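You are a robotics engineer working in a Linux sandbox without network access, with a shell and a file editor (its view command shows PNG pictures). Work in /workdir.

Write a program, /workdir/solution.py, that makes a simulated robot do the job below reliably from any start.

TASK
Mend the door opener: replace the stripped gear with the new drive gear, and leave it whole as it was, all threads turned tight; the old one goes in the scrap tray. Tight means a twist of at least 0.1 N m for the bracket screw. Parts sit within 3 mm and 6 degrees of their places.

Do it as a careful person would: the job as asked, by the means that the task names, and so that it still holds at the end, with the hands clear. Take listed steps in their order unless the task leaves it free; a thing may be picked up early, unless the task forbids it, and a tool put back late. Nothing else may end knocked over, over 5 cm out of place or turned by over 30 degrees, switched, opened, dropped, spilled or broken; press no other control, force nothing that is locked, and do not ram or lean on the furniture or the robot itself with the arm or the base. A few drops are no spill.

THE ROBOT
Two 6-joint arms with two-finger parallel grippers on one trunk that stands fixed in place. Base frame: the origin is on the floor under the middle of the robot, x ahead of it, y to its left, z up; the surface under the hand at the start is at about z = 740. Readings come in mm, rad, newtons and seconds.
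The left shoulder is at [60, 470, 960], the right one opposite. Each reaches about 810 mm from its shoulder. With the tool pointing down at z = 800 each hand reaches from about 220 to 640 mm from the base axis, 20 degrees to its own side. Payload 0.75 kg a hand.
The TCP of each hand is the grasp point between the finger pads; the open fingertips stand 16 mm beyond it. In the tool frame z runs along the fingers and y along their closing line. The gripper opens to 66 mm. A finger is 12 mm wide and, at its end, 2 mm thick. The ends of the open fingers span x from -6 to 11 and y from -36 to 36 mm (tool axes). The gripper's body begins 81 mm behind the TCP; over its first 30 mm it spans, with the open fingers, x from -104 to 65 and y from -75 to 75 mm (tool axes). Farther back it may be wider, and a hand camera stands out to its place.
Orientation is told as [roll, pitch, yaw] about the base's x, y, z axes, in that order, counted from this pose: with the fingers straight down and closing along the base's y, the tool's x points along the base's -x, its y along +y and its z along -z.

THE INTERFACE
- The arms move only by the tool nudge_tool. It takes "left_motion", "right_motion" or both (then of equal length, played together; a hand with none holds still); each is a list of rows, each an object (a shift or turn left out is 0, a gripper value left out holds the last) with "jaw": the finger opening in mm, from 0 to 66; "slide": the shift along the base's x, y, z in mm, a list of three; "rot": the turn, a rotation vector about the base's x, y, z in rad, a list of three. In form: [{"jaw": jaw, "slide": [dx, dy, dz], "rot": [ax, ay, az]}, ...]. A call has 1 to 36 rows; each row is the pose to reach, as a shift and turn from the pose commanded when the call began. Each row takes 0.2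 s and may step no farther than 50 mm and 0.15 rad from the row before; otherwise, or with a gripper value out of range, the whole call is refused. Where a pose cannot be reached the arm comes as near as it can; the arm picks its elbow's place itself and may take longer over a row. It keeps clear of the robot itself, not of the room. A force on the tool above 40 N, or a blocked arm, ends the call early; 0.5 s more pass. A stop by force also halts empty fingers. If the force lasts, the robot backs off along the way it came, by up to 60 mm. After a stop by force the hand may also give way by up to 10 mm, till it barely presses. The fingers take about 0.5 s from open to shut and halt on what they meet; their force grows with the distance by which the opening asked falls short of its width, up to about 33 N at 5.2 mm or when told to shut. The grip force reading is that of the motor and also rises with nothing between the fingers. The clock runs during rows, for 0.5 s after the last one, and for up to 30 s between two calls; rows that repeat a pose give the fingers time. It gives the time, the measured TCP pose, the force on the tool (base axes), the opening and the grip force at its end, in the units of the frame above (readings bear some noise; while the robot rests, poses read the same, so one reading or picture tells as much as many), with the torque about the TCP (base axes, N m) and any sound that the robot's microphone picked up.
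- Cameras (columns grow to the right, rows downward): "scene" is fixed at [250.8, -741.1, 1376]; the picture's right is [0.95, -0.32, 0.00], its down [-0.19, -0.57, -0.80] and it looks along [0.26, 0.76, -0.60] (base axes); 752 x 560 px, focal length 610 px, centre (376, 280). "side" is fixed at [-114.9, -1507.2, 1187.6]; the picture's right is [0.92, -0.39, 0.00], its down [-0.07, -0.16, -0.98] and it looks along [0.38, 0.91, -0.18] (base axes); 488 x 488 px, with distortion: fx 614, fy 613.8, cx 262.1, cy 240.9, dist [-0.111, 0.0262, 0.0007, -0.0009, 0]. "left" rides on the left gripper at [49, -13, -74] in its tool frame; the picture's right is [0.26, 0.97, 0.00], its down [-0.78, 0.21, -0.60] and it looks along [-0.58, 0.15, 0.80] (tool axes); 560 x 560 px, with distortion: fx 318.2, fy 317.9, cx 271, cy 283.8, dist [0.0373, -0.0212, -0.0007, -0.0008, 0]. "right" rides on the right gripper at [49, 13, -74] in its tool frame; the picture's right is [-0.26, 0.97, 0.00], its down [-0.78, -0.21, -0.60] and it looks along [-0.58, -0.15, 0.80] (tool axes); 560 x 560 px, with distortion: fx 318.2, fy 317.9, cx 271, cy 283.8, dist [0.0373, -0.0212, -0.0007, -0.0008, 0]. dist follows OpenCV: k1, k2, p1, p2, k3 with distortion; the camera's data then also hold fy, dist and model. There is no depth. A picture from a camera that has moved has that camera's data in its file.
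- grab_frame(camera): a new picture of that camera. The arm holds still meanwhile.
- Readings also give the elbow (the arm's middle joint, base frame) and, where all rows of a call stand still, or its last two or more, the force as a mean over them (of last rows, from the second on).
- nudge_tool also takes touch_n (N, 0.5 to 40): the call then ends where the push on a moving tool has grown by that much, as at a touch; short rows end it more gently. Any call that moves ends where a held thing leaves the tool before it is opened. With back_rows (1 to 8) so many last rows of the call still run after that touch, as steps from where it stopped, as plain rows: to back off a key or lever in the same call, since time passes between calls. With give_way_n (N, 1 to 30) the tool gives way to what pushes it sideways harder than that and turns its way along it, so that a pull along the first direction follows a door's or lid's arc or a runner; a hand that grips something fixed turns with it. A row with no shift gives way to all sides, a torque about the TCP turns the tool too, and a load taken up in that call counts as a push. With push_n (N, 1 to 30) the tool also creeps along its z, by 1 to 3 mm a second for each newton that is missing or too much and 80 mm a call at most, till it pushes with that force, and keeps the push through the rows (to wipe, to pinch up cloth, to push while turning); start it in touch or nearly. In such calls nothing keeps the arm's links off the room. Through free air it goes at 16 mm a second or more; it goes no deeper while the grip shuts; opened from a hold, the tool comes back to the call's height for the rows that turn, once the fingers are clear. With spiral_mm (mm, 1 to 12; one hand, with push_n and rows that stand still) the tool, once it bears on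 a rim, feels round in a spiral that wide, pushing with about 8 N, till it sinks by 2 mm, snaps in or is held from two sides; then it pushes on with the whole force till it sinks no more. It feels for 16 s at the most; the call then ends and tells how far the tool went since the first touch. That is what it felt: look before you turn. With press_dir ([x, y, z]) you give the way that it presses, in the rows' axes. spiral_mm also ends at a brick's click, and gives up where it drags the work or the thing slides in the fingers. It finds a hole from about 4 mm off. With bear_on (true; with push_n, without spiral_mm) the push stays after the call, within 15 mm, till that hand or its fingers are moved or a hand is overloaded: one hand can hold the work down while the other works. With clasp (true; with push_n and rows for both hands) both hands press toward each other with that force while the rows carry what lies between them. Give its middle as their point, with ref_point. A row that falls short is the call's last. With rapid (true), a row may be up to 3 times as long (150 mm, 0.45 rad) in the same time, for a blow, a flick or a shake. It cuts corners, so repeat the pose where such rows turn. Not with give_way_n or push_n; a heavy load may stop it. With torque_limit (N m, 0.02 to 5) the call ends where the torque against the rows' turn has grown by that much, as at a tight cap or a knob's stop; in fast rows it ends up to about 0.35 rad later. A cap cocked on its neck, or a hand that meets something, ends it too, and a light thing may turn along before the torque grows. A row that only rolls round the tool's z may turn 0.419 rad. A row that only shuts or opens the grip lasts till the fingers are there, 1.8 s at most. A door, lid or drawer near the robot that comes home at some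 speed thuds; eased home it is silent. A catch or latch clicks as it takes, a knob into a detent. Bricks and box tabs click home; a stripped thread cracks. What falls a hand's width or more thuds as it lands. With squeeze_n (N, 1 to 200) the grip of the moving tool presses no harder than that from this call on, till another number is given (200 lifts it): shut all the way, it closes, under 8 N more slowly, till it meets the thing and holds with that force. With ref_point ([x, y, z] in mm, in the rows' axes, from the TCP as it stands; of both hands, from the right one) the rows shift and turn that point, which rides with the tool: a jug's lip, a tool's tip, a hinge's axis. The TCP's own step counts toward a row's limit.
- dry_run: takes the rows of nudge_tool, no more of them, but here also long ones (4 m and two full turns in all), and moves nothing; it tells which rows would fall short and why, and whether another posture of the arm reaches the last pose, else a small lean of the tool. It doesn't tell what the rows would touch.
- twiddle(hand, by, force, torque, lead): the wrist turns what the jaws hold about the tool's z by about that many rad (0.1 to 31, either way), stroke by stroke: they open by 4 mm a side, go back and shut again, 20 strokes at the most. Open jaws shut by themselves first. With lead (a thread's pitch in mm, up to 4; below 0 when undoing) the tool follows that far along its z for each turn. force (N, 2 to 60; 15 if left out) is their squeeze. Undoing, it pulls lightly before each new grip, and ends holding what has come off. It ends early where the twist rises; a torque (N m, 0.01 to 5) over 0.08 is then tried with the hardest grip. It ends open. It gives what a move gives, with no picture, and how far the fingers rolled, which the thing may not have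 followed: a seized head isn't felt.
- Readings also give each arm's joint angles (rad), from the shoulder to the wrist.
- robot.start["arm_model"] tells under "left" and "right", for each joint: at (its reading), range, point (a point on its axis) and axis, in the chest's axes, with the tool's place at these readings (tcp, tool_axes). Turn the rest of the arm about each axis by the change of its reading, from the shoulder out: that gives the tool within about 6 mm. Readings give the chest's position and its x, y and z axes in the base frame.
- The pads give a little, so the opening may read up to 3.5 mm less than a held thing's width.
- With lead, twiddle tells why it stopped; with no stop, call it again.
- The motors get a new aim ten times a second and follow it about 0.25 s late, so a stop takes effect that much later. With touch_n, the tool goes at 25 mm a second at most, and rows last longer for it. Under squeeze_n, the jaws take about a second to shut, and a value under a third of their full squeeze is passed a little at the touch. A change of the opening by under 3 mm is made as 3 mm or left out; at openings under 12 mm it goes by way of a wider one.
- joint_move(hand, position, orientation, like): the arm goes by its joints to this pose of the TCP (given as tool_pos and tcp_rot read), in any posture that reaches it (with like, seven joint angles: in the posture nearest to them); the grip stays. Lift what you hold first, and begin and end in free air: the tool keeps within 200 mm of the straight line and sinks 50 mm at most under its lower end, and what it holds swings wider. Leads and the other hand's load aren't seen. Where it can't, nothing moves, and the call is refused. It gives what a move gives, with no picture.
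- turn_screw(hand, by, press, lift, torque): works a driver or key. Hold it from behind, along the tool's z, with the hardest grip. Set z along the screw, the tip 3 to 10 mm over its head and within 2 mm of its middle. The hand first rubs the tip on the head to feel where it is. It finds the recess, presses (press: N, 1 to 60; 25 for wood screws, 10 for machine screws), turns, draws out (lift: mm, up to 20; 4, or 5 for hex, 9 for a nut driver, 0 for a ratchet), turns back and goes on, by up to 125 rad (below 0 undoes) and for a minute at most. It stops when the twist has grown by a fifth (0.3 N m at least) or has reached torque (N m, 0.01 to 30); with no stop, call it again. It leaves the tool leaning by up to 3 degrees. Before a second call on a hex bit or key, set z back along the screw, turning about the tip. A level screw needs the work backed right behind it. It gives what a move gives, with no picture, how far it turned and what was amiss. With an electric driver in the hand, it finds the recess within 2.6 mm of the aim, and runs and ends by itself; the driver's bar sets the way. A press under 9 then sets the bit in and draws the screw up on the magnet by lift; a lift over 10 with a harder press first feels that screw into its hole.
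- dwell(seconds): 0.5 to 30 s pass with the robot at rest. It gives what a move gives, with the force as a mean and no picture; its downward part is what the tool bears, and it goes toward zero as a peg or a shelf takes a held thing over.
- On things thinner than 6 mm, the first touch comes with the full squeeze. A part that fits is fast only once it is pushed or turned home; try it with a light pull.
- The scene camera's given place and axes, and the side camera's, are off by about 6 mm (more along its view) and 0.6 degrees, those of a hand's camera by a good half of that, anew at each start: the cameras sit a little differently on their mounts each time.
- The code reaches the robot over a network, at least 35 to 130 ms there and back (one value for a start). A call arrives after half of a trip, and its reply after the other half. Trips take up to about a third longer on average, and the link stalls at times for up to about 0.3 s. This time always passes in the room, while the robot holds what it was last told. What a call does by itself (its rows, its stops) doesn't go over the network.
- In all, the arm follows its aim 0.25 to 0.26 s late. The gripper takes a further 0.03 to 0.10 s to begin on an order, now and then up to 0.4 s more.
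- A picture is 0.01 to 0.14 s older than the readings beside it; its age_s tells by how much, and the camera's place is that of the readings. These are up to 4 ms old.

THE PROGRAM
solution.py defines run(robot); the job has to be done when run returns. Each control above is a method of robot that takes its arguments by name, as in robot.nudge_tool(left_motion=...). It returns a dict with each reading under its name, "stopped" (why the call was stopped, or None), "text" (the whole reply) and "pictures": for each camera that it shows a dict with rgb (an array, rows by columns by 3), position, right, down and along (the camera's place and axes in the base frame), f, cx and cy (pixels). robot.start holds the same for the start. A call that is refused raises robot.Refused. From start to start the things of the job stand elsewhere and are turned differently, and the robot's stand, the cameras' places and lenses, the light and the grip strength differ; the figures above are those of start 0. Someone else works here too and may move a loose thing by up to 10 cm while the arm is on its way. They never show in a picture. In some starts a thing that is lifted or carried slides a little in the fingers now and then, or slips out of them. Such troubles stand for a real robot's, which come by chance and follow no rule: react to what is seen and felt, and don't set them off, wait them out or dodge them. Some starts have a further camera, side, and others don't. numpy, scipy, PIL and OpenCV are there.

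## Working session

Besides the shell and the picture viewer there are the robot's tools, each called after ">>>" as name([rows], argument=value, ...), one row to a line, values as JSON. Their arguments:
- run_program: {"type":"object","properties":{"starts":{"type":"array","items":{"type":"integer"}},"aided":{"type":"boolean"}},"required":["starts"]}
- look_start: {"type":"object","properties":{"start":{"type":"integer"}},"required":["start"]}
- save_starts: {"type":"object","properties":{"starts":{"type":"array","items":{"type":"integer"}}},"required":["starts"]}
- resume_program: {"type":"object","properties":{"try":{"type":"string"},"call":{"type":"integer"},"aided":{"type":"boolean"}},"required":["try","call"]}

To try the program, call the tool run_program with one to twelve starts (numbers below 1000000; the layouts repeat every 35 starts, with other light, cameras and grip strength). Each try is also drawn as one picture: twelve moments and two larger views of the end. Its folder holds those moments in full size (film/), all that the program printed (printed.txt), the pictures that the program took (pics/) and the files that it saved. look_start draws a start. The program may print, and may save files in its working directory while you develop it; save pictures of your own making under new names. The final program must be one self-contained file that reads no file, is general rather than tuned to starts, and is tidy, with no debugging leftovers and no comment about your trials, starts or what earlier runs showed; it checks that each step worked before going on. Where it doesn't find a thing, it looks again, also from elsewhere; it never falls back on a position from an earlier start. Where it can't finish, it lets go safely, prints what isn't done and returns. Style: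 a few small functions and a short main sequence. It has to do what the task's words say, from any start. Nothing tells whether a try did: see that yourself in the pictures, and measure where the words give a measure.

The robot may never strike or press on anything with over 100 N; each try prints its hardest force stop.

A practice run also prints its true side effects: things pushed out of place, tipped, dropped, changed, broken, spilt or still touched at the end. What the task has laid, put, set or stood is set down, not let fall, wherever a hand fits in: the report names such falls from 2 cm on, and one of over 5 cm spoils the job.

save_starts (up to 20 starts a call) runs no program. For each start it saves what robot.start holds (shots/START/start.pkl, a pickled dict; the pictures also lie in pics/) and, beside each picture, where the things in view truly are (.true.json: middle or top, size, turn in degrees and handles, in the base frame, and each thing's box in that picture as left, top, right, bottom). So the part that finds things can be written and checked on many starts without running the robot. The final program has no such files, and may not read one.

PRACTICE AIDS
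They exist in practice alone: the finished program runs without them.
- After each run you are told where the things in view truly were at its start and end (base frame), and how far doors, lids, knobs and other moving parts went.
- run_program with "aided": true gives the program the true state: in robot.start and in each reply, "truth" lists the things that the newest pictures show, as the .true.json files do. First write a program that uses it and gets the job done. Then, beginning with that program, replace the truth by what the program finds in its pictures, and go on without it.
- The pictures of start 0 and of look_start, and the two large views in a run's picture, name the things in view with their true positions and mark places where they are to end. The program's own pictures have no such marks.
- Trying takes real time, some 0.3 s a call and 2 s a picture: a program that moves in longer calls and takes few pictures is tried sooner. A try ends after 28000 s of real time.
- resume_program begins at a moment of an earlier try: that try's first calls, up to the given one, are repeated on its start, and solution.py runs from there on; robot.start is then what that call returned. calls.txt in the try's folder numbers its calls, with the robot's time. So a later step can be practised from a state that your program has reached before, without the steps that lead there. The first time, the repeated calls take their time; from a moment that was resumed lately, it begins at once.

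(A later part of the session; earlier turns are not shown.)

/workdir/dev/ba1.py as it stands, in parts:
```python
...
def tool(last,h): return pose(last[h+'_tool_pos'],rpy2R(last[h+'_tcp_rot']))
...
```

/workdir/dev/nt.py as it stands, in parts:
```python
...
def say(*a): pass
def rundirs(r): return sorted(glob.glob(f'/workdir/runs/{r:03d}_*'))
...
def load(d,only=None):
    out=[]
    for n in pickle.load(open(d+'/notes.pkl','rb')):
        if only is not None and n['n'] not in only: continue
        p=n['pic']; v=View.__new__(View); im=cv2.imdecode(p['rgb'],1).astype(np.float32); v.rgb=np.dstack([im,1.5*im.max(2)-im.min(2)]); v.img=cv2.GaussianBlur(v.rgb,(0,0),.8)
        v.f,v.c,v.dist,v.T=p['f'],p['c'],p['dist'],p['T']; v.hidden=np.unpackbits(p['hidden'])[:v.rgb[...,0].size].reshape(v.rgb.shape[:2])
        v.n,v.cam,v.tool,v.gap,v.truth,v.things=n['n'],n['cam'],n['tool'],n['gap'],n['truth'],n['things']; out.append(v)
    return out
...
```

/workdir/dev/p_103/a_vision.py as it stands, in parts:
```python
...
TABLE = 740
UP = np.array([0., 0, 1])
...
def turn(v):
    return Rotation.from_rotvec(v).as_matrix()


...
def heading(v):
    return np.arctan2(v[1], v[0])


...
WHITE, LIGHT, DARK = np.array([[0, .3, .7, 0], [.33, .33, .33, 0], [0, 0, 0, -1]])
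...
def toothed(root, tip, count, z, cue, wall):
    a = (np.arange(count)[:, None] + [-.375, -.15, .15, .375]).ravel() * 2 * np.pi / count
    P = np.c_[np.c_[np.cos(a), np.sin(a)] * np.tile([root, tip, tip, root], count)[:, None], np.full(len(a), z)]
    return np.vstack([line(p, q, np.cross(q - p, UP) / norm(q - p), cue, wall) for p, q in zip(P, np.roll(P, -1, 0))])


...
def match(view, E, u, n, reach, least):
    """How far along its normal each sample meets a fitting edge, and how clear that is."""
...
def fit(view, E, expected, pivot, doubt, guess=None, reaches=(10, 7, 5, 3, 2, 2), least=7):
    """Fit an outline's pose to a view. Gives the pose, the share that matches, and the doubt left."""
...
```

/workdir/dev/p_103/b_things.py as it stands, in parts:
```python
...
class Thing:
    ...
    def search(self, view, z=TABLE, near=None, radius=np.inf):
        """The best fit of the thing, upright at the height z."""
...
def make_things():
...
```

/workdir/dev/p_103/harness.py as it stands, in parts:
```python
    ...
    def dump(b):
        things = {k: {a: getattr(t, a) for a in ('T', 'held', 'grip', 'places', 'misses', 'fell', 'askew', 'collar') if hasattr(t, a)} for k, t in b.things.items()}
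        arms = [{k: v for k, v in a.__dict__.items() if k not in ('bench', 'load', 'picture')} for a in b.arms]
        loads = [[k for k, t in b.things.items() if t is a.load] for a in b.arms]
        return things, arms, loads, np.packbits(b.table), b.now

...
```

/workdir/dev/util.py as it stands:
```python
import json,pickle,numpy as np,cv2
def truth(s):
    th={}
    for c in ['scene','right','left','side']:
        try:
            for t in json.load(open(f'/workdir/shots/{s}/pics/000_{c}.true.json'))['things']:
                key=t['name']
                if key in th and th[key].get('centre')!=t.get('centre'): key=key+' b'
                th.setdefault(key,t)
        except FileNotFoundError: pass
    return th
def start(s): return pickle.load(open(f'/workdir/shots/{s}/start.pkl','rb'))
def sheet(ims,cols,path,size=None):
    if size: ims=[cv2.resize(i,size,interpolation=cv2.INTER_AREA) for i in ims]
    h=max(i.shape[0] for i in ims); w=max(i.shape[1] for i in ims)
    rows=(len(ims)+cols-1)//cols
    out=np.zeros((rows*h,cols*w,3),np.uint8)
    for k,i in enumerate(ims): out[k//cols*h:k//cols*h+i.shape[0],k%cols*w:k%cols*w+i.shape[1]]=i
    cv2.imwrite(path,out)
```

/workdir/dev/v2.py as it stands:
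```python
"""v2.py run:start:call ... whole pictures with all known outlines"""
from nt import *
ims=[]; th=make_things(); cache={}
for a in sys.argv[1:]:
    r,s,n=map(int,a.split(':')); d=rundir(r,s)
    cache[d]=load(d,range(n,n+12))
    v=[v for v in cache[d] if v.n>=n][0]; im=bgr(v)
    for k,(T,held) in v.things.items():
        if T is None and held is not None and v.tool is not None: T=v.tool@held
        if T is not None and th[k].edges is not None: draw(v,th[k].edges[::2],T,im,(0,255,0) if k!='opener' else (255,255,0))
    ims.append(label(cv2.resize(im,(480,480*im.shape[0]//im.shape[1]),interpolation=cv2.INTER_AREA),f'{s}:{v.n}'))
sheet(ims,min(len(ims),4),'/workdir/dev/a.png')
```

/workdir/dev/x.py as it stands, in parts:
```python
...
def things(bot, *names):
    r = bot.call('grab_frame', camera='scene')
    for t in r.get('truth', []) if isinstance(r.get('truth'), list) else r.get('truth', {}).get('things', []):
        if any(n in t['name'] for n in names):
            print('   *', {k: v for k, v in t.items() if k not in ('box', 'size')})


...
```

```bash
cd /workdir/runs/104_start1066; ls pics | grep png | tail -50 | tr '\n' ' '; echo; awk 'NR>=335' calls.txt | cut -c1-170 | head -100; cat ../../dev/pp.py
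```

```text
416_left.png 419_left.png 422_left.png 424_scene.png 427_left.png 430_left.png 432_scene.png 435_left.png 439_right.png 441_scene.png 444_right.png 447_right.png 451_left.png 454_left.png 456_scene.png 459_left.png 462_left.png 464_scene.png 467_left.png 470_left.png 473_left.png 475_scene.png 478_left.png 481_left.png 484_left.png 486_scene.png 489_left.png 492_left.png 495_left.png 497_scene.png 500_left.png 503_left.png 505_scene.png 508_left.png 512_right.png 515_right.png 517_scene.png 521_left.png 525_right.png 527_scene.png 530_right.png 532_scene.png 535_right.png 538_right.png 540_scene.png 544_left.png 548_right.png 550_scene.png 553_left.png 557_right.png 
335 565.8 s grab_frame
336 570.9 s nudge_tool
337 572.0 s dwell
338 572.1 s grab_frame
339 574.2 s nudge_tool
340 575.3 s dwell
341 575.4 s grab_frame
342 576.6 s dwell
343 576.7 s grab_frame
344 578.9 s nudge_tool
345 580.0 s dwell
346 580.0 s grab_frame
347 582.4 s nudge_tool
348 583.5 s dwell
349 583.6 s grab_frame
350 584.8 s dwell
351 584.9 s grab_frame
352 587.5 s nudge_tool
353 588.6 s dwell
354 588.6 s grab_frame
355 591.2 s nudge_tool
356 592.3 s dwell
357 592.4 s grab_frame
358 593.6 s dwell
359 593.7 s grab_frame
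360 596.5 s nudge_tool
361 597.6 s dwell
362 597.7 s grab_frame
363 600.7 s nudge_tool
364 601.8 s dwell
365 601.9 s grab_frame
366 603.1 s dwell
367 603.2 s grab_frame
368 606.4 s nudge_tool
369 607.5 s dwell
370 607.6 s grab_frame
371 611.3 s nudge_tool
372 612.4 s dwell
373 612.5 s grab_frame
374 616.4 s nudge_tool
375 617.4 s dwell
376 617.5 s grab_frame
377 618.8 s dwell
378 618.9 s grab_frame
379 621.5 s nudge_tool
380 622.6 s dwell
381 622.7 s grab_frame
382 626.6 s nudge_tool
383 627.7 s dwell
384 627.8 s grab_frame
385 629.1 s dwell
386 629.1 s grab_frame
387 633.2 s nudge_tool
388 634.3 s dwell
389 634.4 s grab_frame
390 638.2 s nudge_tool
391 641.4 s nudge_tool
392 642.5 s dwell
393 642.6 s grab_frame
394 644.0 s dwell
395 644.1 s grab_frame
396 647.9 s nudge_tool
397 649.0 s dwell
398 649.1 s grab_frame
399 651.5 s nudge_tool
400 652.6 s dwell
401 652.7 s grab_frame
402 659.0 s nudge_tool
403 663.7 s nudge_tool
404 664.8 s dwell
405 664.8 s grab_frame
406 669.8 s nudge_tool
407 670.8 s dwell
408 670.9 s grab_frame
409 672.1 s dwell
410 672.2 s grab_frame
411 674.5 s nudge_tool
412 675.5 s dwell
413 675.6 s grab_frame
414 678.0 s nudge_tool
415 679.1 s dwell
416 679.2 s grab_frame
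417 680.4 s dwell
418 680.5 s grab_frame
419 683.1 s nudge_tool
420 684.2 s dwell
421 684.3 s grab_frame
422 686.9 s nudge_tool
423 688.0 s dwell
424 688.1 s grab_frame
425 691.5 s nudge_tool
426 692.6 s dwell
427 692.7 s grab_frame
428 694.0 s dwell
429 694.1 s grab_frame
430 696.7 s nudge_tool
431 697.8 s dwell
432 697.9 s grab_frame
433 700.9 s nudge_tool
434 702.0 s dwell
"""pp.py run start n1 n2 ... : sheet of a final run's pictures"""
import sys,glob,cv2,numpy as np
r,s=map(int,sys.argv[1:3]); d=f'/workdir/runs/{r:03d}_start{s}/pics/'
ims=[]
for n in sys.argv[3:]:
    f=glob.glob(d+f'{int(n):03d}_*.png')[0]; im=cv2.imread(f); im=cv2.resize(im,(480*im.shape[1]//im.shape[0],480))[:, :480] if im.shape[0]==im.shape[1] else cv2.copyMakeBorder(cv2.resize(im,(480,357)),0,123,0,0,0)
    im=np.ascontiguousarray(im); cv2.putText(im,f.split('/')[-1],(5,20),0,.6,(0,255,255),2); ims.append(im)
w=min(4,len(ims)) if len(ims)!=6 else 3
while len(ims)%w: ims.append(0*ims[0])
cv2.imwrite('/workdir/dev/a.png',np.vstack([np.hstack(ims[i:i+w]) for i in range(0,len(ims),w)]))
```

View /workdir/runs/104_start1066/film.png

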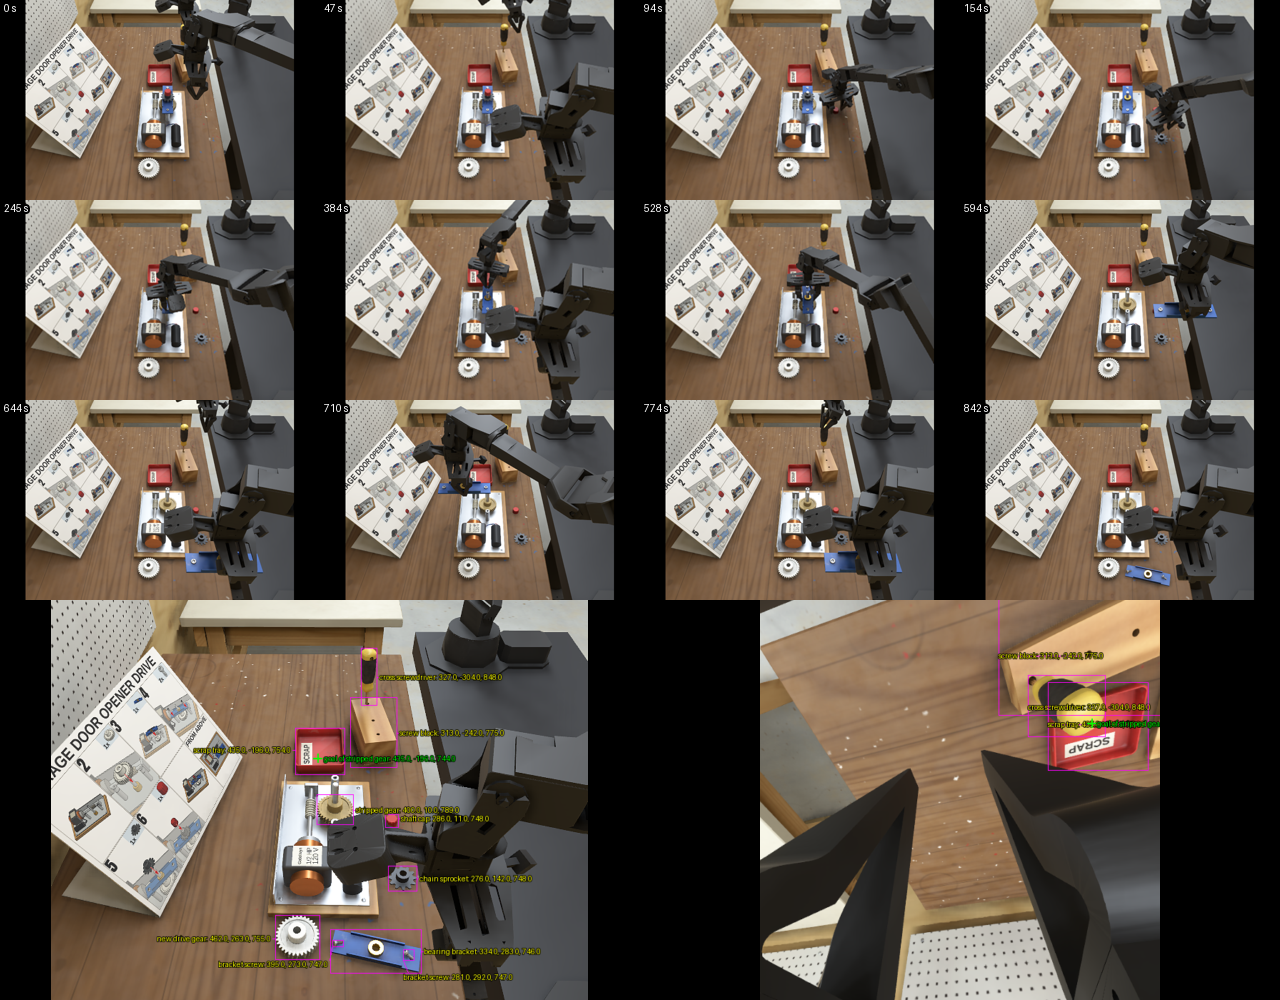

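```bash
cd /workdir/runs/104_start1066; ls pics | grep png | sed -n '30,75p' | tr '\n' ' '; echo; awk 'NR>=300 && NR<=336' calls.txt | tr '\n' ';'
```

```text
345_right.png 353_left.png 379_left.png 381_scene.png 384_left.png 387_left.png 389_scene.png 392_left.png 395_left.png 397_scene.png 400_left.png 403_left.png 405_scene.png 408_left.png 411_left.png 413_scene.png 416_left.png 419_left.png 422_left.png 424_scene.png 427_left.png 430_left.png 432_scene.png 435_left.png 439_right.png 441_scene.png 444_right.png 447_right.png 451_left.png 454_left.png 456_scene.png 459_left.png 462_left.png 464_scene.png 467_left.png 470_left.png 473_left.png 475_scene.png 478_left.png 481_left.png 484_left.png 486_scene.png 489_left.png 492_left.png 495_left.png 497_scene.png 
300 502.3 s dwell;301 502.4 s grab_frame;302 503.7 s nudge_tool;303 507.6 s nudge_tool;304 509.4 s nudge_tool;305 511.8 s nudge_tool;306 517.2 s nudge_tool;307 518.0 s nudge_tool;308 519.1 s dwell;309 519.2 s grab_frame;310 520.3 s nudge_tool;311 523.5 s nudge_tool;312 524.5 s nudge_tool;313 525.5 s nudge_tool;314 526.5 s nudge_tool;315 527.9 s nudge_tool;316 529.9 s nudge_tool;317 533.7 s nudge_tool;318 535.7 s nudge_tool;319 537.7 s nudge_tool;320 539.7 s nudge_tool;321 541.7 s nudge_tool;322 543.7 s nudge_tool;323 545.7 s nudge_tool;324 547.7 s nudge_tool;325 549.7 s nudge_tool;326 551.7 s nudge_tool;327 554.4 s nudge_tool;328 555.4 s nudge_tool;329 558.4 s nudge_tool;330 560.6 s nudge_tool;331 563.0 s nudge_tool;332 564.1 s dwell;333 564.2 s grab_frame;334 565.7 s dwell;335 565.8 s grab_frame;336 570.9 s nudge_tool;
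```

```bash
cd /workdir/dev; python3 pp.py 104 1066 379 381 384 387 389 392 395 397; python3 mp.py last=6
```

```text
(no output)
```

View /workdir/dev/a.png

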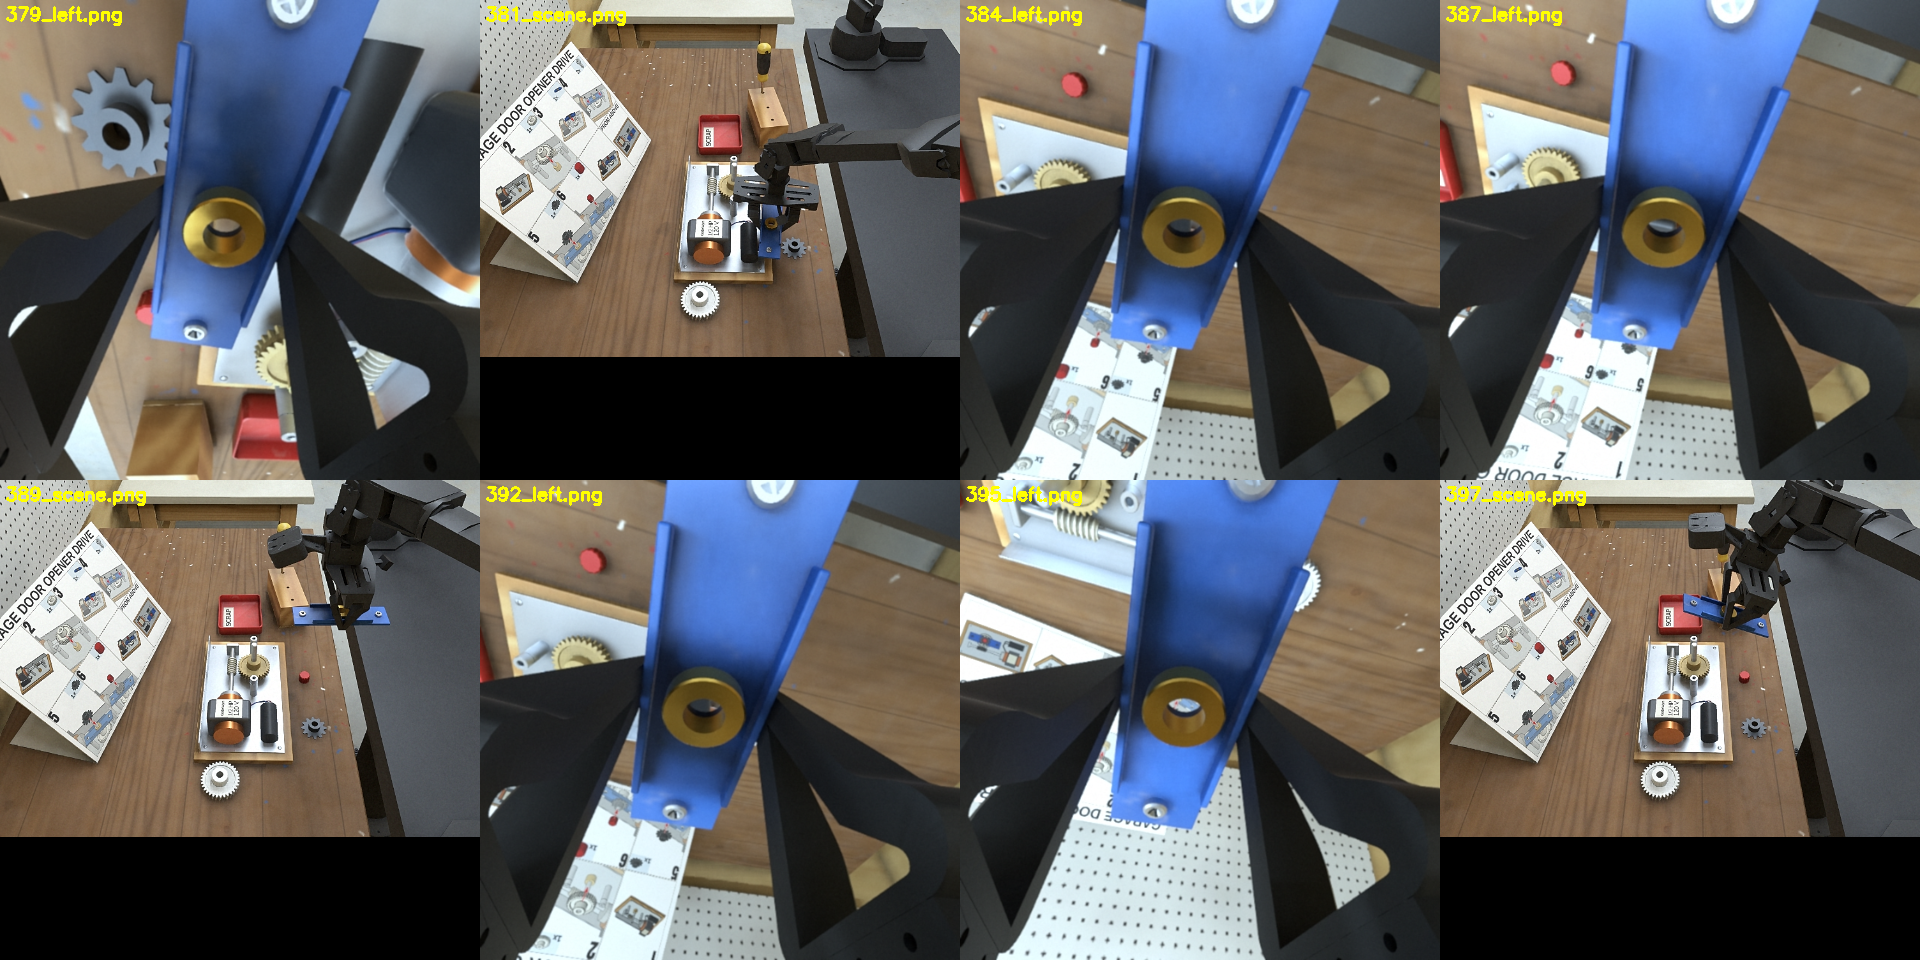

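>>> run_program(starts=[1066], aided=true)

```text
start 1066: the program ran to its end; ended at 700 s after 423 calls; force stops 0; side effects: opn bridge is still touched; picture: runs/105_start1066/film.png
truly, at the start (base frame, mm): new drive gear middle [462.0, 263.0, 755.0], turned -57.0 degrees; bearing bracket middle [400.0, 10.0, 818.0], turned -90.0 degrees; chain sprocket middle [400.0, 10.0, 833.0], turned -90.0 degrees; bracket screw middle [400.0, 68.0, 811.0], turned -90.0 degrees; bracket screw middle [400.0, -48.0, 811.0], turned -90.0 degrees; shaft cap middle [400.0, 10.0, 851.0], turned -90.0 degrees; stripped gear middle [400.0, 10.0, 789.0], turned -90.0 degrees; scrap tray inside top [435.0, -196.0, 744.0], turned 2.0 degrees; cross screwdriver middle [327.0, -304.0, 848.0], turned -99.0 degrees; screw block middle [313.0, -242.0, 775.0], turned -81.0 degrees; scrap tray middle [435.0, -196.0, 754.0], turned -88.0 degrees
truly, at the end (base frame, mm): new drive gear middle [462.0, 263.0, 755.0], turned -57.0 degrees; bearing bracket middle [298.0, 403.0, 1057.0], turned 1.0 degrees; chain sprocket middle [274.0, 141.0, 748.0], turned -94.0 degrees; bracket screw middle [239.0, 403.0, 1049.0], turned -14.0 degrees; bracket screw middle [355.0, 403.0, 1049.0], turned 16.0 degrees; shaft cap middle [285.0, 10.0, 748.0], turned -100.0 degrees; stripped gear middle [400.0, 10.0, 789.0], turned -90.0 degrees; scrap tray inside top [435.0, -196.0, 744.0], turned 2.0 degrees; cross screwdriver middle [327.0, -304.0, 848.0], turned -99.0 degrees; screw block middle [313.0, -242.0, 775.0], turned -81.0 degrees; scrap tray middle [435.0, -196.0, 754.0], turned -88.0 degrees
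<run_path>.Failed: the sprocket was not found
 423   699 ## FAILED in 5
```

```bash
cd /workdir/runs; grep "sprocket\|peek\|##\|STOP\|rock" 105_start1066/say.txt | grep -v "   ease\|    land" | cut -c1-170 | sed -n '1,75p'
```

```text
   0     0 ## 0 find the things
  22    48 ## 1 take off the cap
  51    96 ## 2 take off the sprocket
  51    96 free spot sprocket 32.58 [270. 140. 740.]
  51    96 choose sprocket left cost 7.65 tilt 4.01 [398.   7. 825.] -0.00 45 [270. 140. 740.] -0.00 18
  60   112 spot on shaft sprocket [-0.46  0.33 -0.38] [ 0.02 -0.    0.  ] 0.65
  60   112    * chain sprocket [400.0, 10.0, 833.0] -90.00 0
  64   119 pinched sprocket [-0.38  0.18 -0.87] 22.2 [ 3.3 -4.6 -0.5]
  74   138 in hand sprocket [ 0.41 -0.24 -0.63] [ 0.11  0.15 -0.01] 0.69 at [266.43 137.76 774.93] 22.2
  74   138    * chain sprocket [271.0, 140.0, 783.0] -94.00 1
  78   145    * chain sprocket [274.0, 141.0, 748.0] -94.00 0
  82   150 spot sprocket [-1.68 -0.67  4.71] [-0.1 -0.  -0. ] 0.59
  82   150    * chain sprocket [274.0, 141.0, 748.0] -94.00 0
  82   150 ## 3 undo the left screw
 198   330 ## 4 undo the right screw
 297   502 ## 5 take off the bracket
 322   555 peek [-0.25 56.14 -1.62] -0.99
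 324   556 spot sprocket [20.   18.32 -2.1 ] [ 0.02 -0.01 -0.  ] 0.24
 324   556    * chain sprocket [274.0, 141.0, 748.0] -94.00 0
 326   558 find sprocket [278.47 133.27 740.24] 0.44
 329   564 find sprocket None 0.00
 332   567 find sprocket None 0.00
 334   569 find sprocket [263.13 137.56 740.02] 0.39
 337   572 find sprocket None 0.00
 340   576 find sprocket None 0.00
 342   577 find sprocket [269.88 139.46 740.29] 0.35
 345   581 find sprocket None 0.00
 348   584 find sprocket [381.83 141.2  740.59] 0.21
 350   586 find sprocket [269.94 139.46 740.32] 0.34
 353   590 find sprocket None 0.00
 356   594 find sprocket [530.35 135.25 739.06] 0.18
 358   595 find sprocket [402.66  21.11 739.86] 0.28
 361   602 find sprocket None 0.00
 365   610 find sprocket [382.04 157.21 739.91] 0.29
 368   615 find sprocket None 0.00
 370   616 find sprocket [269.82 139.73 740.34] 0.37
 373   620 find sprocket None 0.00
 376   625 find sprocket None 0.00
 378   627 find sprocket [176.17 331.74 740.1 ] 0.22
 381   631 find sprocket None 0.00
 383   633 find sprocket [366.86 151.93 739.84] 0.31
 387   641 find sprocket None 0.00
 391   649 find sprocket None 0.00
 393   651 find sprocket [173.4   -9.58 740.73] 0.23
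 396   655 find sprocket [520.26  36.37 740.17] 0.20
 398   656 find sprocket [176.7   -5.15 740.55] 0.18
 401   660 find sprocket [721.03 -87.74 740.45] 0.48
 404   667 find sprocket None 0.00
 406   668 find sprocket [269.41 139.56 740.14] 0.32
 410   679 find sprocket None 0.00
 414   686 find sprocket [ 385.12 -256.08  739.16] 0.22
 416   687 find sprocket [269.68 139.4  740.1 ] 0.33
 419   692 find sprocket None 0.00
 423   699 find sprocket None 0.00
    put(arm, part, peek(arm, end, bench.under(end)) if bench.under(end) else end)
  File "solution.py", line 1139, in peek
<run_path>.Failed: the sprocket was not found
 423   699 ## FAILED in 5
```

```bash
cd /workdir/dev; cat > r1.py <<'E'
"""sprocket cue study"""
from nt import *
import re
from multiprocessing import Pool
CUES={'dark':DARK,'m1':np.array([-.3,0,.3,-.8]),'m2':np.array([-.5,0,.5,-.7]),'m3':np.array([-.7,0,.7,-.5])}
def job(d):
    out=[]; L=open(d+'/say.txt').read().splitlines(); kinds={}
    for l in L:
        m=re.match(r'\s*(\d+)\s+\d+ (spot on shaft sprocket|spot sprocket|in hand sprocket|find sprocket)',l)
        if m: kinds[int(m[1])]=m[2]
    for v in load(d,kinds):
        k=kinds[v.n]; T,held=v.things['sprocket']; row=[]
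        t=[t for t in v.truth or [] if t['name']=='chain sprocket']
        for name,cue in CUES.items():
            s=make_things()['sprocket']; s.edges=toothed(20,25.7,12,4,cue,4)
            if k=='spot on shaft sprocket': F,g=s.fit(v,T,(2,2,3),(.01,.01),(5,3,2,2)); ref=T
            elif k=='in hand sprocket':
                ref=v.tool@held; F,g=s.fit(v,ref,(3,.7,3),(.01,.07),axes=turn(UP*heading(np.cross(v.tool[:3,1],UP))),height=11.5)
            elif k=='spot sprocket': F,g=s.search(v,T[2,3],T,130); ref=T
            else: F,g=s.search(v,TABLE); ref=T
            row.append((g,np.full(3,999.) if F is None else (F-ref)[:3,3]))
        out.append((d.split('/')[-1],v.n,k,v.cam,t and t[0]['centre'],row))
    return out
if __name__=='__main__':
    ds=[d for r in (79,80,81,82,83,87,92,93,95,98,103,105) for d in rundirs(r)]
    with Pool(3) as p: R=sum(p.map(job,ds,1),[])
    pickle.dump(R,open('r1.pkl','wb'))
E
nproc; time OMP_NUM_THREADS=1 python3 r1.py
cat > r2.py <<'E'
import pickle,numpy as np
np.set_printoptions(precision=2,suppress=True,linewidth=200)
R=pickle.load(open('r1.pkl','rb'))
for k in ('spot on shaft sprocket','in hand sprocket','spot sprocket'):
    S=[r for r in R if r[2]==k]; G=np.array([[g for g,_ in r[5]] for r in S]); D=np.array([[d for _,d in r[5]] for r in S])
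    print(k,len(S))
    for i in range(G.shape[1]):
        ok=(G[:,0]>.6)&(G[:,i]>.6); e=np.linalg.norm((D[ok,i]-D[ok,0])[:,:2],axis=1)
        print('  ',i,np.percentile(G[:,i],[0,1,3,10,50]),'shift to dark',np.percentile(e,[50,95,100]), (D[ok,i]-D[ok,0])[:,2].mean().round(2))
    for r,g in sorted(zip(S,G),key=lambda a:a[1].min())[:7]: print('     ',r[0],r[1],r[4],g)
for r in R:
    if r[2]=='find sprocket': print(r[0],r[1],r[3],*['%.2f/%.0f'%(g,np.linalg.norm(d[:2])) for g,d in r[5]])
E
python3 r2.py
```

```text
2
spot on shaft sprocket 261
   0 [0.19 0.61 0.65 0.72 0.84] shift to dark [0. 0. 0.] 0.0
   1 [0.16 0.51 0.56 0.6  0.76] shift to dark [0.07 0.23 0.39] -0.03
   2 [0.18 0.33 0.44 0.49 0.61] shift to dark [0.1  0.24 0.34] -0.09
real	5m45.176s
user	10m56.432s
sys	0m5.264s
Traceback (most recent call last):
  File "/workdir/dev/r2.py", line 9, in <module>
    print('  ',i,np.percentile(G[:,i],[0,1,3,10,50]),'shift to dark',np.percentile(e,[50,95,100]), (D[ok,i]-D[ok,0])[:,2].mean().round(2))
                                                                     ~~~~~~~~~~~~~^^^^^^^^^^^^^^^
IndexError: index -1 is out of bounds for axis 0 with size 0
```

```bash
cd /workdir/dev; sed -i 's/np.percentile(e,\[50,95,100\])/np.percentile(e,[50,95,100]) if len(e) else None/' r2.py; python3 r2.py 2>/dev/null
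```

```text
spot on shaft sprocket 261
   0 [0.19 0.61 0.65 0.72 0.84] shift to dark [0. 0. 0.] 0.0
   1 [0.16 0.51 0.56 0.6  0.76] shift to dark [0.07 0.23 0.39] -0.03
   2 [0.18 0.33 0.44 0.49 0.61] shift to dark [0.1  0.24 0.34] -0.09
   3 [0.14 0.17 0.21 0.23 0.26] shift to dark None nan
      103_start1043 95 [321.0, -142.0, 748.0] [0.19 0.16 0.19 0.14]
      080_start362 63 [351.0, 157.0, 774.0] [0.2  0.16 0.18 0.17]
      105_start1066 60 [400.0, 10.0, 833.0] [0.65 0.57 0.48 0.17]
      082_start389 55 [350.0, 60.0, 833.0] [0.64 0.56 0.44 0.18]
      082_start389 825 [350.0, 60.0, 833.0] [0.67 0.58 0.45 0.18]
      081_start378 55 [450.0, -40.0, 833.0] [0.86 0.83 0.68 0.21]
      098_start1019 64 [350.0, 60.0, 833.0] [0.76 0.59 0.47 0.21]
in hand sprocket 249
   0 [0.63 0.69 0.73 0.79 0.86] shift to dark [0. 0. 0.] 0.0
   1 [0.63 0.71 0.72 0.78 0.86] shift to dark [0.03 0.14 0.24] 0.01
   2 [0.51 0.66 0.7  0.76 0.86] shift to dark [0.06 0.2  0.29] -0.01
   3 [0.32 0.39 0.4  0.43 0.75] shift to dark [0.06 0.24 0.33] 0.08
      082_start392 853 [453.0, -35.0, 877.0] [0.71 0.71 0.67 0.32]
      098_start1022 895 [449.0, -38.0, 871.0] [0.86 0.81 0.8  0.35]
      079_start357 917 [449.0, -40.0, 876.0] [0.89 0.87 0.84 0.38]
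      095_start449 928 [400.0, 9.0, 882.0] [0.76 0.76 0.69 0.39]
      098_start458 921 [451.0, 59.0, 876.0] [0.82 0.82 0.82 0.39]
      079_start356 800 [401.0, 8.0, 877.0] [0.74 0.7  0.72 0.4 ]
      103_start1050 875 [450.0, -41.0, 877.0] [0.72 0.74 0.75 0.4 ]
spot sprocket 397
   0 [0.06 0.26 0.6  0.7  0.81] shift to dark [0. 0. 0.] 0.0
   1 [0.06 0.24 0.66 0.76 0.86] shift to dark [0.1  0.23 0.44] -0.19
   2 [0.06 0.28 0.72 0.79 0.88] shift to dark [0.18 0.39 0.77] -0.32
   3 [0.06 0.28 0.76 0.83 0.91] shift to dark [0.28 0.62 1.2 ] -0.53
      079_start356 753 [244.0, 19.0, 748.0] [0.06 0.06 0.06 0.06]
      092_start429 848 [258.0, 159.0, 748.0] [0.08 0.08 0.08 0.08]
      103_start1019 339 [384.0, 421.0, 748.0] [0.22 0.22 0.21 0.27]
      105_start1066 324 [274.0, 141.0, 748.0] [0.24 0.23 0.48 0.77]
      079_start356 768 [244.0, 19.0, 748.0] [0.26 0.24 0.24 0.28]
      098_start1019 349 [383.0, 420.0, 748.0] [0.28 0.27 0.28 0.28]
      103_start1043 106 [321.0, -142.0, 748.0] [0.37 0.4  0.39 0.37]
079_start356 755 scene 0.28/241 0.28/241 0.29/240 0.30/238
079_start356 758 left 0.27/451 0.27/450 0.27/450 0.28/450
079_start356 760 scene 0.79/92 0.79/92 0.80/92 0.80/92
079_start356 770 scene 0.00/1413 0.00/1413 0.00/1413 0.00/1413
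079_start356 774 left 0.30/478 0.32/477 0.31/477 0.33/477
079_start356 776 scene 0.81/0 0.81/0 0.81/0 0.79/0
080_start362 67 scene 0.21/142 0.23/146 0.20/143 0.22/140
080_start362 70 left 0.28/391 0.30/391 0.29/391 0.29/388
080_start362 72 scene 0.24/147 0.24/147 0.22/146 0.20/148
080_start362 75 left 0.30/408 0.29/405 0.29/408 0.28/407
080_start362 77 scene 0.28/149 0.21/148 0.20/147 0.20/147
080_start362 81 right 0.00/1413 0.00/1413 0.00/1413 0.00/1413
080_start362 83 scene 0.24/145 0.22/147 0.22/143 0.17/143
080_start362 86 right 0.00/1413 0.00/1413 0.00/1413 0.00/1413
080_start362 88 scene 0.26/150 0.24/148 0.23/148 0.21/147
080_start362 92 left 0.30/378 0.30/378 0.30/377 0.30/377
080_start362 94 scene 0.25/149 0.25/146 0.25/147 0.26/148
080_start362 97 left 0.33/393 0.31/397 0.35/390 0.30/392
080_start362 99 scene 0.25/148 0.24/148 0.24/147 0.21/148
080_start362 103 right 0.00/1413 0.00/1413 0.00/1413 0.00/1413
080_start362 105 scene 0.27/148 0.25/147 0.24/147 0.22/147
080_start362 108 right 0.39/417 0.42/416 0.35/415 0.30/412
080_start362 110 scene 0.30/149 0.21/147 0.20/148 0.20/145
080_start362 114 left 0.10/118 0.03/125 0.03/126 0.02/126
080_start362 116 scene 0.26/149 0.24/147 0.25/147 0.21/146
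080_start362 119 left 0.00/1413 0.00/1413 0.00/1413 0.00/1413
080_start362 121 scene 0.29/150 0.24/148 0.24/147 0.21/147
080_start362 124 right 0.22/288 0.23/285 0.21/288 0.21/288
080_start362 126 scene 0.26/150 0.24/148 0.26/148 0.22/148
080_start362 129 right 0.00/1413 0.00/1413 0.00/1413 0.00/1413
080_start362 131 scene 0.28/148 0.23/147 0.23/147 0.21/147
092_start429 850 scene 0.71/102 0.78/101 0.81/101 0.82/101
098_start1019 351 scene 0.18/37 0.18/37 0.18/37 0.15/39
098_start1019 354 left 0.15/246 0.14/247 0.15/245 0.14/245
098_start1019 356 scene 0.74/3 0.74/3 0.74/3 0.74/3
103_start1019 341 scene 0.20/52 0.17/52 0.16/51 0.15/51
103_start1019 344 left 0.18/245 0.14/247 0.14/247 0.14/248
103_start1019 346 scene 0.46/9 0.43/9 0.43/9 0.41/9
103_start1019 349 left 0.00/1413 0.00/1413 0.00/1413 0.00/1413
103_start1019 352 left 0.00/1413 0.00/1413 0.00/1413 0.00/1413
103_start1019 354 scene 0.73/5 0.75/5 0.75/5 0.75/5
103_start1043 99 scene 0.67/160 0.69/161 0.72/161 0.74/160
105_start1066 326 scene 0.37/10 0.36/10 0.34/10 0.52/5
105_start1066 329 left 0.00/1413 0.00/1413 0.00/1413 0.00/1413
105_start1066 332 left 0.00/1413 0.00/1413 0.00/1413 0.00/1413
105_start1066 334 scene 0.39/5 0.39/4 0.43/5 0.57/5
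105_start1066 337 left 0.00/1413 0.00/1413 0.00/1413 0.00/1413
105_start1066 340 left 0.00/1413 0.00/1413 0.00/1413 0.00/1413
105_start1066 342 scene 0.35/2 0.34/5 0.43/5 0.64/5
105_start1066 345 left 0.00/1413 0.00/1413 0.00/1413 0.00/1413
105_start1066 348 left 0.21/114 0.20/114 0.21/114 0.17/114
105_start1066 350 scene 0.34/2 0.35/1 0.45/5 0.66/5
105_start1066 353 left 0.00/1413 0.00/1413 0.00/1413 0.00/1413
105_start1066 356 left 0.18/262 0.19/262 0.21/262 0.19/262
105_start1066 358 scene 0.28/179 0.26/181 0.26/187 0.21/190
105_start1066 361 left 0.00/1413 0.00/1413 0.00/1413 0.00/1413
105_start1066 365 left 0.29/115 0.30/116 0.30/115 0.23/115
105_start1066 368 left 0.00/1413 0.00/1413 0.00/1413 0.00/1413
105_start1066 370 scene 0.37/2 0.39/1 0.44/5 0.68/5
105_start1066 373 left 0.00/1413 0.00/1413 0.00/1413 0.00/1413
105_start1066 376 left 0.00/1413 0.00/1413 0.00/1413 0.00/1413
105_start1066 378 scene 0.22/213 0.21/213 0.20/213 0.20/213
105_start1066 381 right 0.00/1413 0.00/1413 0.00/1413 0.00/1413
105_start1066 383 scene 0.31/99 0.30/97 0.31/97 0.29/96
105_start1066 387 left 0.00/1413 0.00/1413 0.00/1413 0.00/1413
105_start1066 391 right 0.00/1413 0.00/1413 0.00/1413 0.00/1413
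105_start1066 393 scene 0.23/177 0.24/181 0.28/98 0.31/99
105_start1066 396 right 0.20/272 0.19/272 0.20/245 0.16/240
105_start1066 398 scene 0.18/171 0.17/171 0.15/216 0.17/179
105_start1066 401 right 0.48/506 0.48/506 0.42/504 0.38/503
105_start1066 404 right 0.00/1413 0.00/1413 0.00/1413 0.00/1413
105_start1066 406 scene 0.32/1 0.35/179 0.45/5 0.64/5
105_start1066 410 left 0.00/1413 0.00/1413 0.00/1413 0.00/1413
105_start1066 414 right 0.22/412 0.23/407 0.23/407 0.20/407
105_start1066 416 scene 0.33/1 0.34/1 0.31/1 0.57/5
105_start1066 419 left 0.00/1413 0.00/1413 0.00/1413 0.00/1413
105_start1066 423 right 0.00/1413 0.00/1413 0.00/1413 0.00/1413
```

```bash
cd /workdir/dev; cat > r3.py <<'E'
import re,glob,numpy as np,collections
np.set_printoptions(precision=2,suppress=True,linewidth=200)
S=collections.defaultdict(list)
for r in (79,80,81,82,83,87,92,93,95,98,103):
  for d in sorted(glob.glob(f'/workdir/runs/{r:03d}_*')):
    step='';L=open(d+'/say.txt').read().splitlines()
    for i,l in enumerate(L):
        w=l.split()
        if len(w)>3 and w[2]=='##': step=w[3]
        m=re.match(r'\s*(\d+)\s+\d+ (spot on shaft|spot|in hand|block|calibrate) ([a-z ]*)\[.*\] ([01]\.\d\d)',l)
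        if m:
            if m[2]=='in hand': m=re.match(r'\s*(\d+)\s+\d+ (in hand) ([a-z ]*)\[.*?\] \[.*?\] ([01]\.\d\d)',l)
            S[m[2],m[3].strip(),step if m[2]!='calibrate' else ''].append((float(m[4]),d.split('/')[-1].replace('_start',':')+':'+m[1]))
for k in sorted(S):
    v=sorted(S[k]); g=np.array([a for a,_ in v])
    if len(v)>5: print(*k,len(v),'p10,50',np.percentile(g,[10,50]),'|',*[f'{a}@{b}' for a,b in v[:4] if a<.62])
E
python3 r3.py
```

```text
block  11 123 p10,50 [0.88 0.9 ] | 0.34@092:422:777
block  12 6 p10,50 [0.62 0.87] | 0.47@095:452:884
block  13 249 p10,50 [0.54 0.81] | 0.27@083:402:876 0.29@083:397:855 0.29@083:402:865 0.31@083:402:859
calibrate left  133 p10,50 [0.98 1.  ] |
calibrate right  135 p10,50 [0.95 1.  ] |
in hand bracket 5 128 p10,50 [0.88 0.94] | 0.43@080:372:304
in hand bracket 8 185 p10,50 [0.86 0.94] | 0.21@087:411:541 0.22@082:385:485 0.26@080:369:439 0.28@087:411:533
in hand new gear 7 166 p10,50 [0.79 0.92] |
in hand shaft cap 1 131 p10,50 [0.93 1.  ] |
in hand shaft cap 15 226 p10,50 [0.91 1.  ] | 0.06@080:371:1060 0.06@080:371:1100 0.29@080:371:1020 0.46@080:371:1289
in hand sprocket 14 119 p10,50 [0.79 0.85] |
in hand sprocket 2 129 p10,50 [0.81 0.86] |
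in hand stripped gear 6 137 p10,50 [0.86 0.92] |
spot bracket 5 128 p10,50 [0.93 0.96] |
spot bracket 8 143 p10,50 [0.91 0.96] | 0.08@080:370:445 0.11@082:385:522 0.43@080:370:470 0.48@083:399:600
spot new gear 7 155 p10,50 [0.8  0.92] | 0.12@083:402:389 0.14@087:408:375 0.3@083:403:393 0.51@095:450:388
spot scrap tray 6 144 p10,50 [0.8 1. ] | 0.61@103:1049:422
spot shaft cap 1 131 p10,50 [0.96 1.  ] |
spot shaft cap 15 128 p10,50 [0.96 1.  ] | 0.0@093:431:925 0.05@087:406:881 0.1@092:423:960 0.5@080:371:1113
spot sprocket 14 129 p10,50 [0.73 0.83] | 0.06@079:356:753 0.08@092:429:848 0.26@079:356:768 0.6@093:434:899
spot sprocket 2 135 p10,50 [0.74 0.83] | 0.37@103:1043:106
spot sprocket 5 131 p10,50 [0.65 0.77] | 0.22@103:1019:339 0.28@098:1019:349 0.55@083:391:312 0.57@080:368:352
spot stripped gear 6 131 p10,50 [0.79 0.89] |
spot on shaft bracket 5 128 p10,50 [0.84 0.88] |
spot on shaft bracket 8 136 p10,50 [0.85 0.88] | 0.01@083:399:670 0.01@083:399:677 0.01@083:399:684 0.01@083:399:691
spot on shaft new gear 7 127 p10,50 [0.73 0.77] |
spot on shaft shaft cap 1 131 p10,50 [1. 1.] |
spot on shaft shaft cap 15 118 p10,50 [0.96 1.  ] |
spot on shaft sprocket 14 119 p10,50 [0.73 0.84] | 0.59@079:356:817
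spot on shaft sprocket 2 141 p10,50 [0.72 0.84] | 0.19@103:1043:95 0.2@080:362:63 0.61@080:366:51 0.61@087:418:61
spot on shaft stripped gear 6 129 p10,50 [0.73 0.77] |
```

```bash
cd /workdir/dev; sed -e "s/^CUES=.*/CUES={'dark':DARK,'m3':np.array([-.7,0,.7,-.5]),'m4':np.array([-1,0,1,-.3]),'blue':BLUE}/" -e "s/(spot on shaft sprocket|spot sprocket|in hand sprocket|find sprocket)/(spot sprocket|find sprocket)/" -e "s/(79,80,81,82,83,87,92,93,95,98,103,105)/(92,95,98,103,105)/" -e "s/Pool(3)/Pool(2)/" r1.py > r4.py; OMP_NUM_THREADS=1 python3 r4.py; sed -e "s/for k in ('spot on shaft sprocket','in hand sprocket','spot sprocket')/for k in ('spot sprocket',)/" r2.py > r5.py; python3 r5.py 2>/dev/null | grep -v "0.00/1413"
```

```text
spot sprocket 156
   0 [0.08 0.23 0.52 0.7  0.81] shift to dark [0. 0. 0.] 0.0
   1 [0.08 0.28 0.71 0.82 0.91] shift to dark [0.26 0.62 0.93] -0.48
   2 [0.07 0.27 0.71 0.84 0.94] shift to dark [0.38 0.95 1.45] -0.75
   3 [0.06 0.25 0.72 0.8  0.95] shift to dark [0.56 1.45 2.82] -1.14
      092_start429 848 [258.0, 159.0, 748.0] [0.08 0.08 0.07 0.06]
      103_start1019 339 [384.0, 421.0, 748.0] [0.22 0.27 0.27 0.24]
      105_start1066 324 [274.0, 141.0, 748.0] [0.24 0.77 0.92 0.91]
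      098_start1019 349 [383.0, 420.0, 748.0] [0.28 0.28 0.27 0.26]
      103_start1043 106 [321.0, -142.0, 748.0] [0.37 0.37 0.35 0.81]
      098_start1019 876 [469.0, 429.0, 748.0] [0.62 0.63 0.63 0.57]
      105_start1066 82 [274.0, 141.0, 748.0] [0.59 0.83 0.93 0.89]
092_start429 850 scene 0.71/102 0.82/101 0.83/101 0.85/101
098_start1019 351 scene 0.18/37 0.15/39 0.15/39 0.14/39
098_start1019 354 left 0.15/246 0.14/245 0.08/244 0.00/246
098_start1019 356 scene 0.74/3 0.74/3 0.77/3 0.77/3
103_start1019 341 scene 0.20/52 0.15/51 0.11/52 0.10/51
103_start1019 344 left 0.18/245 0.14/248 0.07/247 0.00/248
103_start1019 346 scene 0.46/9 0.41/9 0.44/9 0.39/9
103_start1019 354 scene 0.73/5 0.75/5 0.75/5 0.75/5
103_start1043 99 scene 0.67/160 0.74/160 0.79/160 0.82/160
105_start1066 326 scene 0.37/10 0.52/5 0.70/6 0.77/8
105_start1066 334 scene 0.39/5 0.57/5 0.75/6 0.81/8
105_start1066 342 scene 0.35/2 0.64/5 0.75/6 0.83/7
105_start1066 348 left 0.21/114 0.17/114 0.02/113 0.07/129
105_start1066 350 scene 0.34/2 0.66/5 0.75/6 0.81/7
105_start1066 356 left 0.18/262 0.19/262 0.19/263 0.21/261
105_start1066 358 scene 0.28/179 0.21/190 0.18/217 0.18/182
105_start1066 365 left 0.29/115 0.23/115 0.06/103 0.08/112
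105_start1066 370 scene 0.37/2 0.68/5 0.75/6 0.84/8
105_start1066 378 scene 0.22/213 0.20/213 0.18/216 0.17/218
105_start1066 383 scene 0.31/99 0.29/96 0.25/97 0.21/87
105_start1066 393 scene 0.23/177 0.31/99 0.31/99 0.24/100
105_start1066 396 right 0.20/272 0.16/240 0.21/240 0.17/273
105_start1066 398 scene 0.18/171 0.17/179 0.14/171 0.12/160
105_start1066 401 right 0.48/506 0.38/503 0.40/503 0.36/502
105_start1066 406 scene 0.32/1 0.64/5 0.69/6 0.80/7
105_start1066 414 right 0.22/412 0.20/407 0.20/407 0.23/407
105_start1066 416 scene 0.33/1 0.57/5 0.74/6 0.82/8
```

```bash
cd /workdir/dev; python3 - <<'E'
import re,glob,collections
S=collections.defaultdict(set)
for r in (79,80,81,82,83,87,92,93,95,98,103):
  for d in sorted(glob.glob(f'/workdir/runs/{r:03d}_*')):
    s=int(d.split('start')[1]); t=open(d+'/say.txt').read()
    for m in re.finditer(r'choose ([a-z ]+) (left|right) cost.*\[\s*(-?\d+)\.\s+(-?\d+)\.\s+740\.\] \S+ \S+\n',t):
        x,y=int(m[3]),int(m[4])
        if abs(y)>260 or x>400: S[s%35].add((m[1][:5],x,y))
for k in sorted(S): print(k,sorted(S[k]))
E
sed -n '/## 2 /,/## 3 /p;/## 5 /,/## 6 /p' ../runs/103_start1019/say.txt | grep "sprocket\|peek\|choose\|MISS" | cut -c1-170; python3 v2.py 103:1019:339 103:1019:341 103:1019:346 103:1019:354
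```

```text
4 [('shaft', 270, 308), ('shaft', 270, 320), ('sproc', 294, 392), ('sproc', 330, 416), ('sproc', 354, 416), ('sproc', 390, 416), ('sproc', 438, 380)]
6 [('sproc', 366, 284)]
7 [('sproc', 450, -208)]
12 [('shaft', 282, 320), ('sproc', 318, 332), ('sproc', 318, 344), ('sproc', 342, 368)]
13 [('shaft', 306, 308), ('sproc', 330, 332), ('sproc', 330, 344), ('sproc', 342, 368)]
16 [('sproc', 306, 296)]
18 [('strip', 578, -254)]
21 [('sproc', 366, 284), ('sproc', 366, 296)]
22 [('sproc', 402, -304), ('sproc', 426, -316), ('sproc', 450, -304)]
23 [('shaft', 414, -196), ('shaft', 414, -184), ('sproc', 282, -400), ('sproc', 378, -376)]
25 [('sproc', 342, -484), ('sproc', 342, -448), ('sproc', 354, -448)]
27 [('sproc', 294, -484), ('sproc', 306, -556)]
29 [('sproc', 354, 296)]
31 [('sproc', 366, 296)]
32 [('sproc', 402, 332)]
  50    89 ## 2 take off the sprocket
  50    89 free spot sprocket 36.96 [390. 416. 740.]
  50    89 choose sprocket left cost 0.00 tilt 0.00 [358.  57. 825.] -0.00 46 [390. 416. 740.] -0.00 49
  58   102 spot on shaft sprocket [-0.34  0.09  0.16] [ 0.01  0.01 -0.  ] 0.73
  58   102    * chain sprocket [350.0, 60.0, 833.0] -90.00 0
  63   110 pinched sprocket [-0.12 -0.44 -0.05] 22.2 [ 1.2 -3.2 -0.2]
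  77   132 in hand sprocket [ 0.02 -0.04 -0.1 ] [0.11 1.42 0.  ] 0.88 at [390.06 415.74 770.07] 22.2
  77   132    * chain sprocket [385.0, 420.0, 779.0] -45.00 0
  81   138    * chain sprocket [384.0, 421.0, 748.0] -45.00 0
  85   144 spot sprocket [-1.83  1.43  0.27] [-0.03  0.19 -0.  ] 0.82
  85   144    * chain sprocket [384.0, 421.0, 748.0] -45.00 0
 313   515 choose bracket left cost 1.54 tilt 0.00 [358.  57. 812.] -0.62 25 [388. 417. 757.] -0.00 53
 337   564 peek [ 2.39 77.76  1.55] -1.30
 339   566 spot sprocket [ 4.14 -1.19 -3.1 ] [ 0.12  0.01 -0.  ] 0.22
 339   566    * chain sprocket [384.0, 421.0, 748.0] -45.00 0
 341   567 find sprocket [439.58 410.25 740.  ] 0.20
 344   572 find sprocket [338.42 177.07 740.  ] 0.18
 346   574 find sprocket [395.88 412.96 739.83] 0.46
 349   578 find sprocket None 0.00
 352   581 find sprocket None 0.00
 354   582 find sprocket [392.88 418.21 740.29] 0.73
 354   582 MISSED the sprocket is not where it was
 354   582 choose bracket left cost 0.00 tilt 0.00 [393. 418. 757.] -0.00 53
 355   587 peek [ 2.78 55.35  4.21] -1.05
 357   588 spot sprocket [0.04 1.03 0.51] [ 0.11 -0.05 -0.  ] 0.78
 357   588    * chain sprocket [384.0, 421.0, 748.0] -45.00 0
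```

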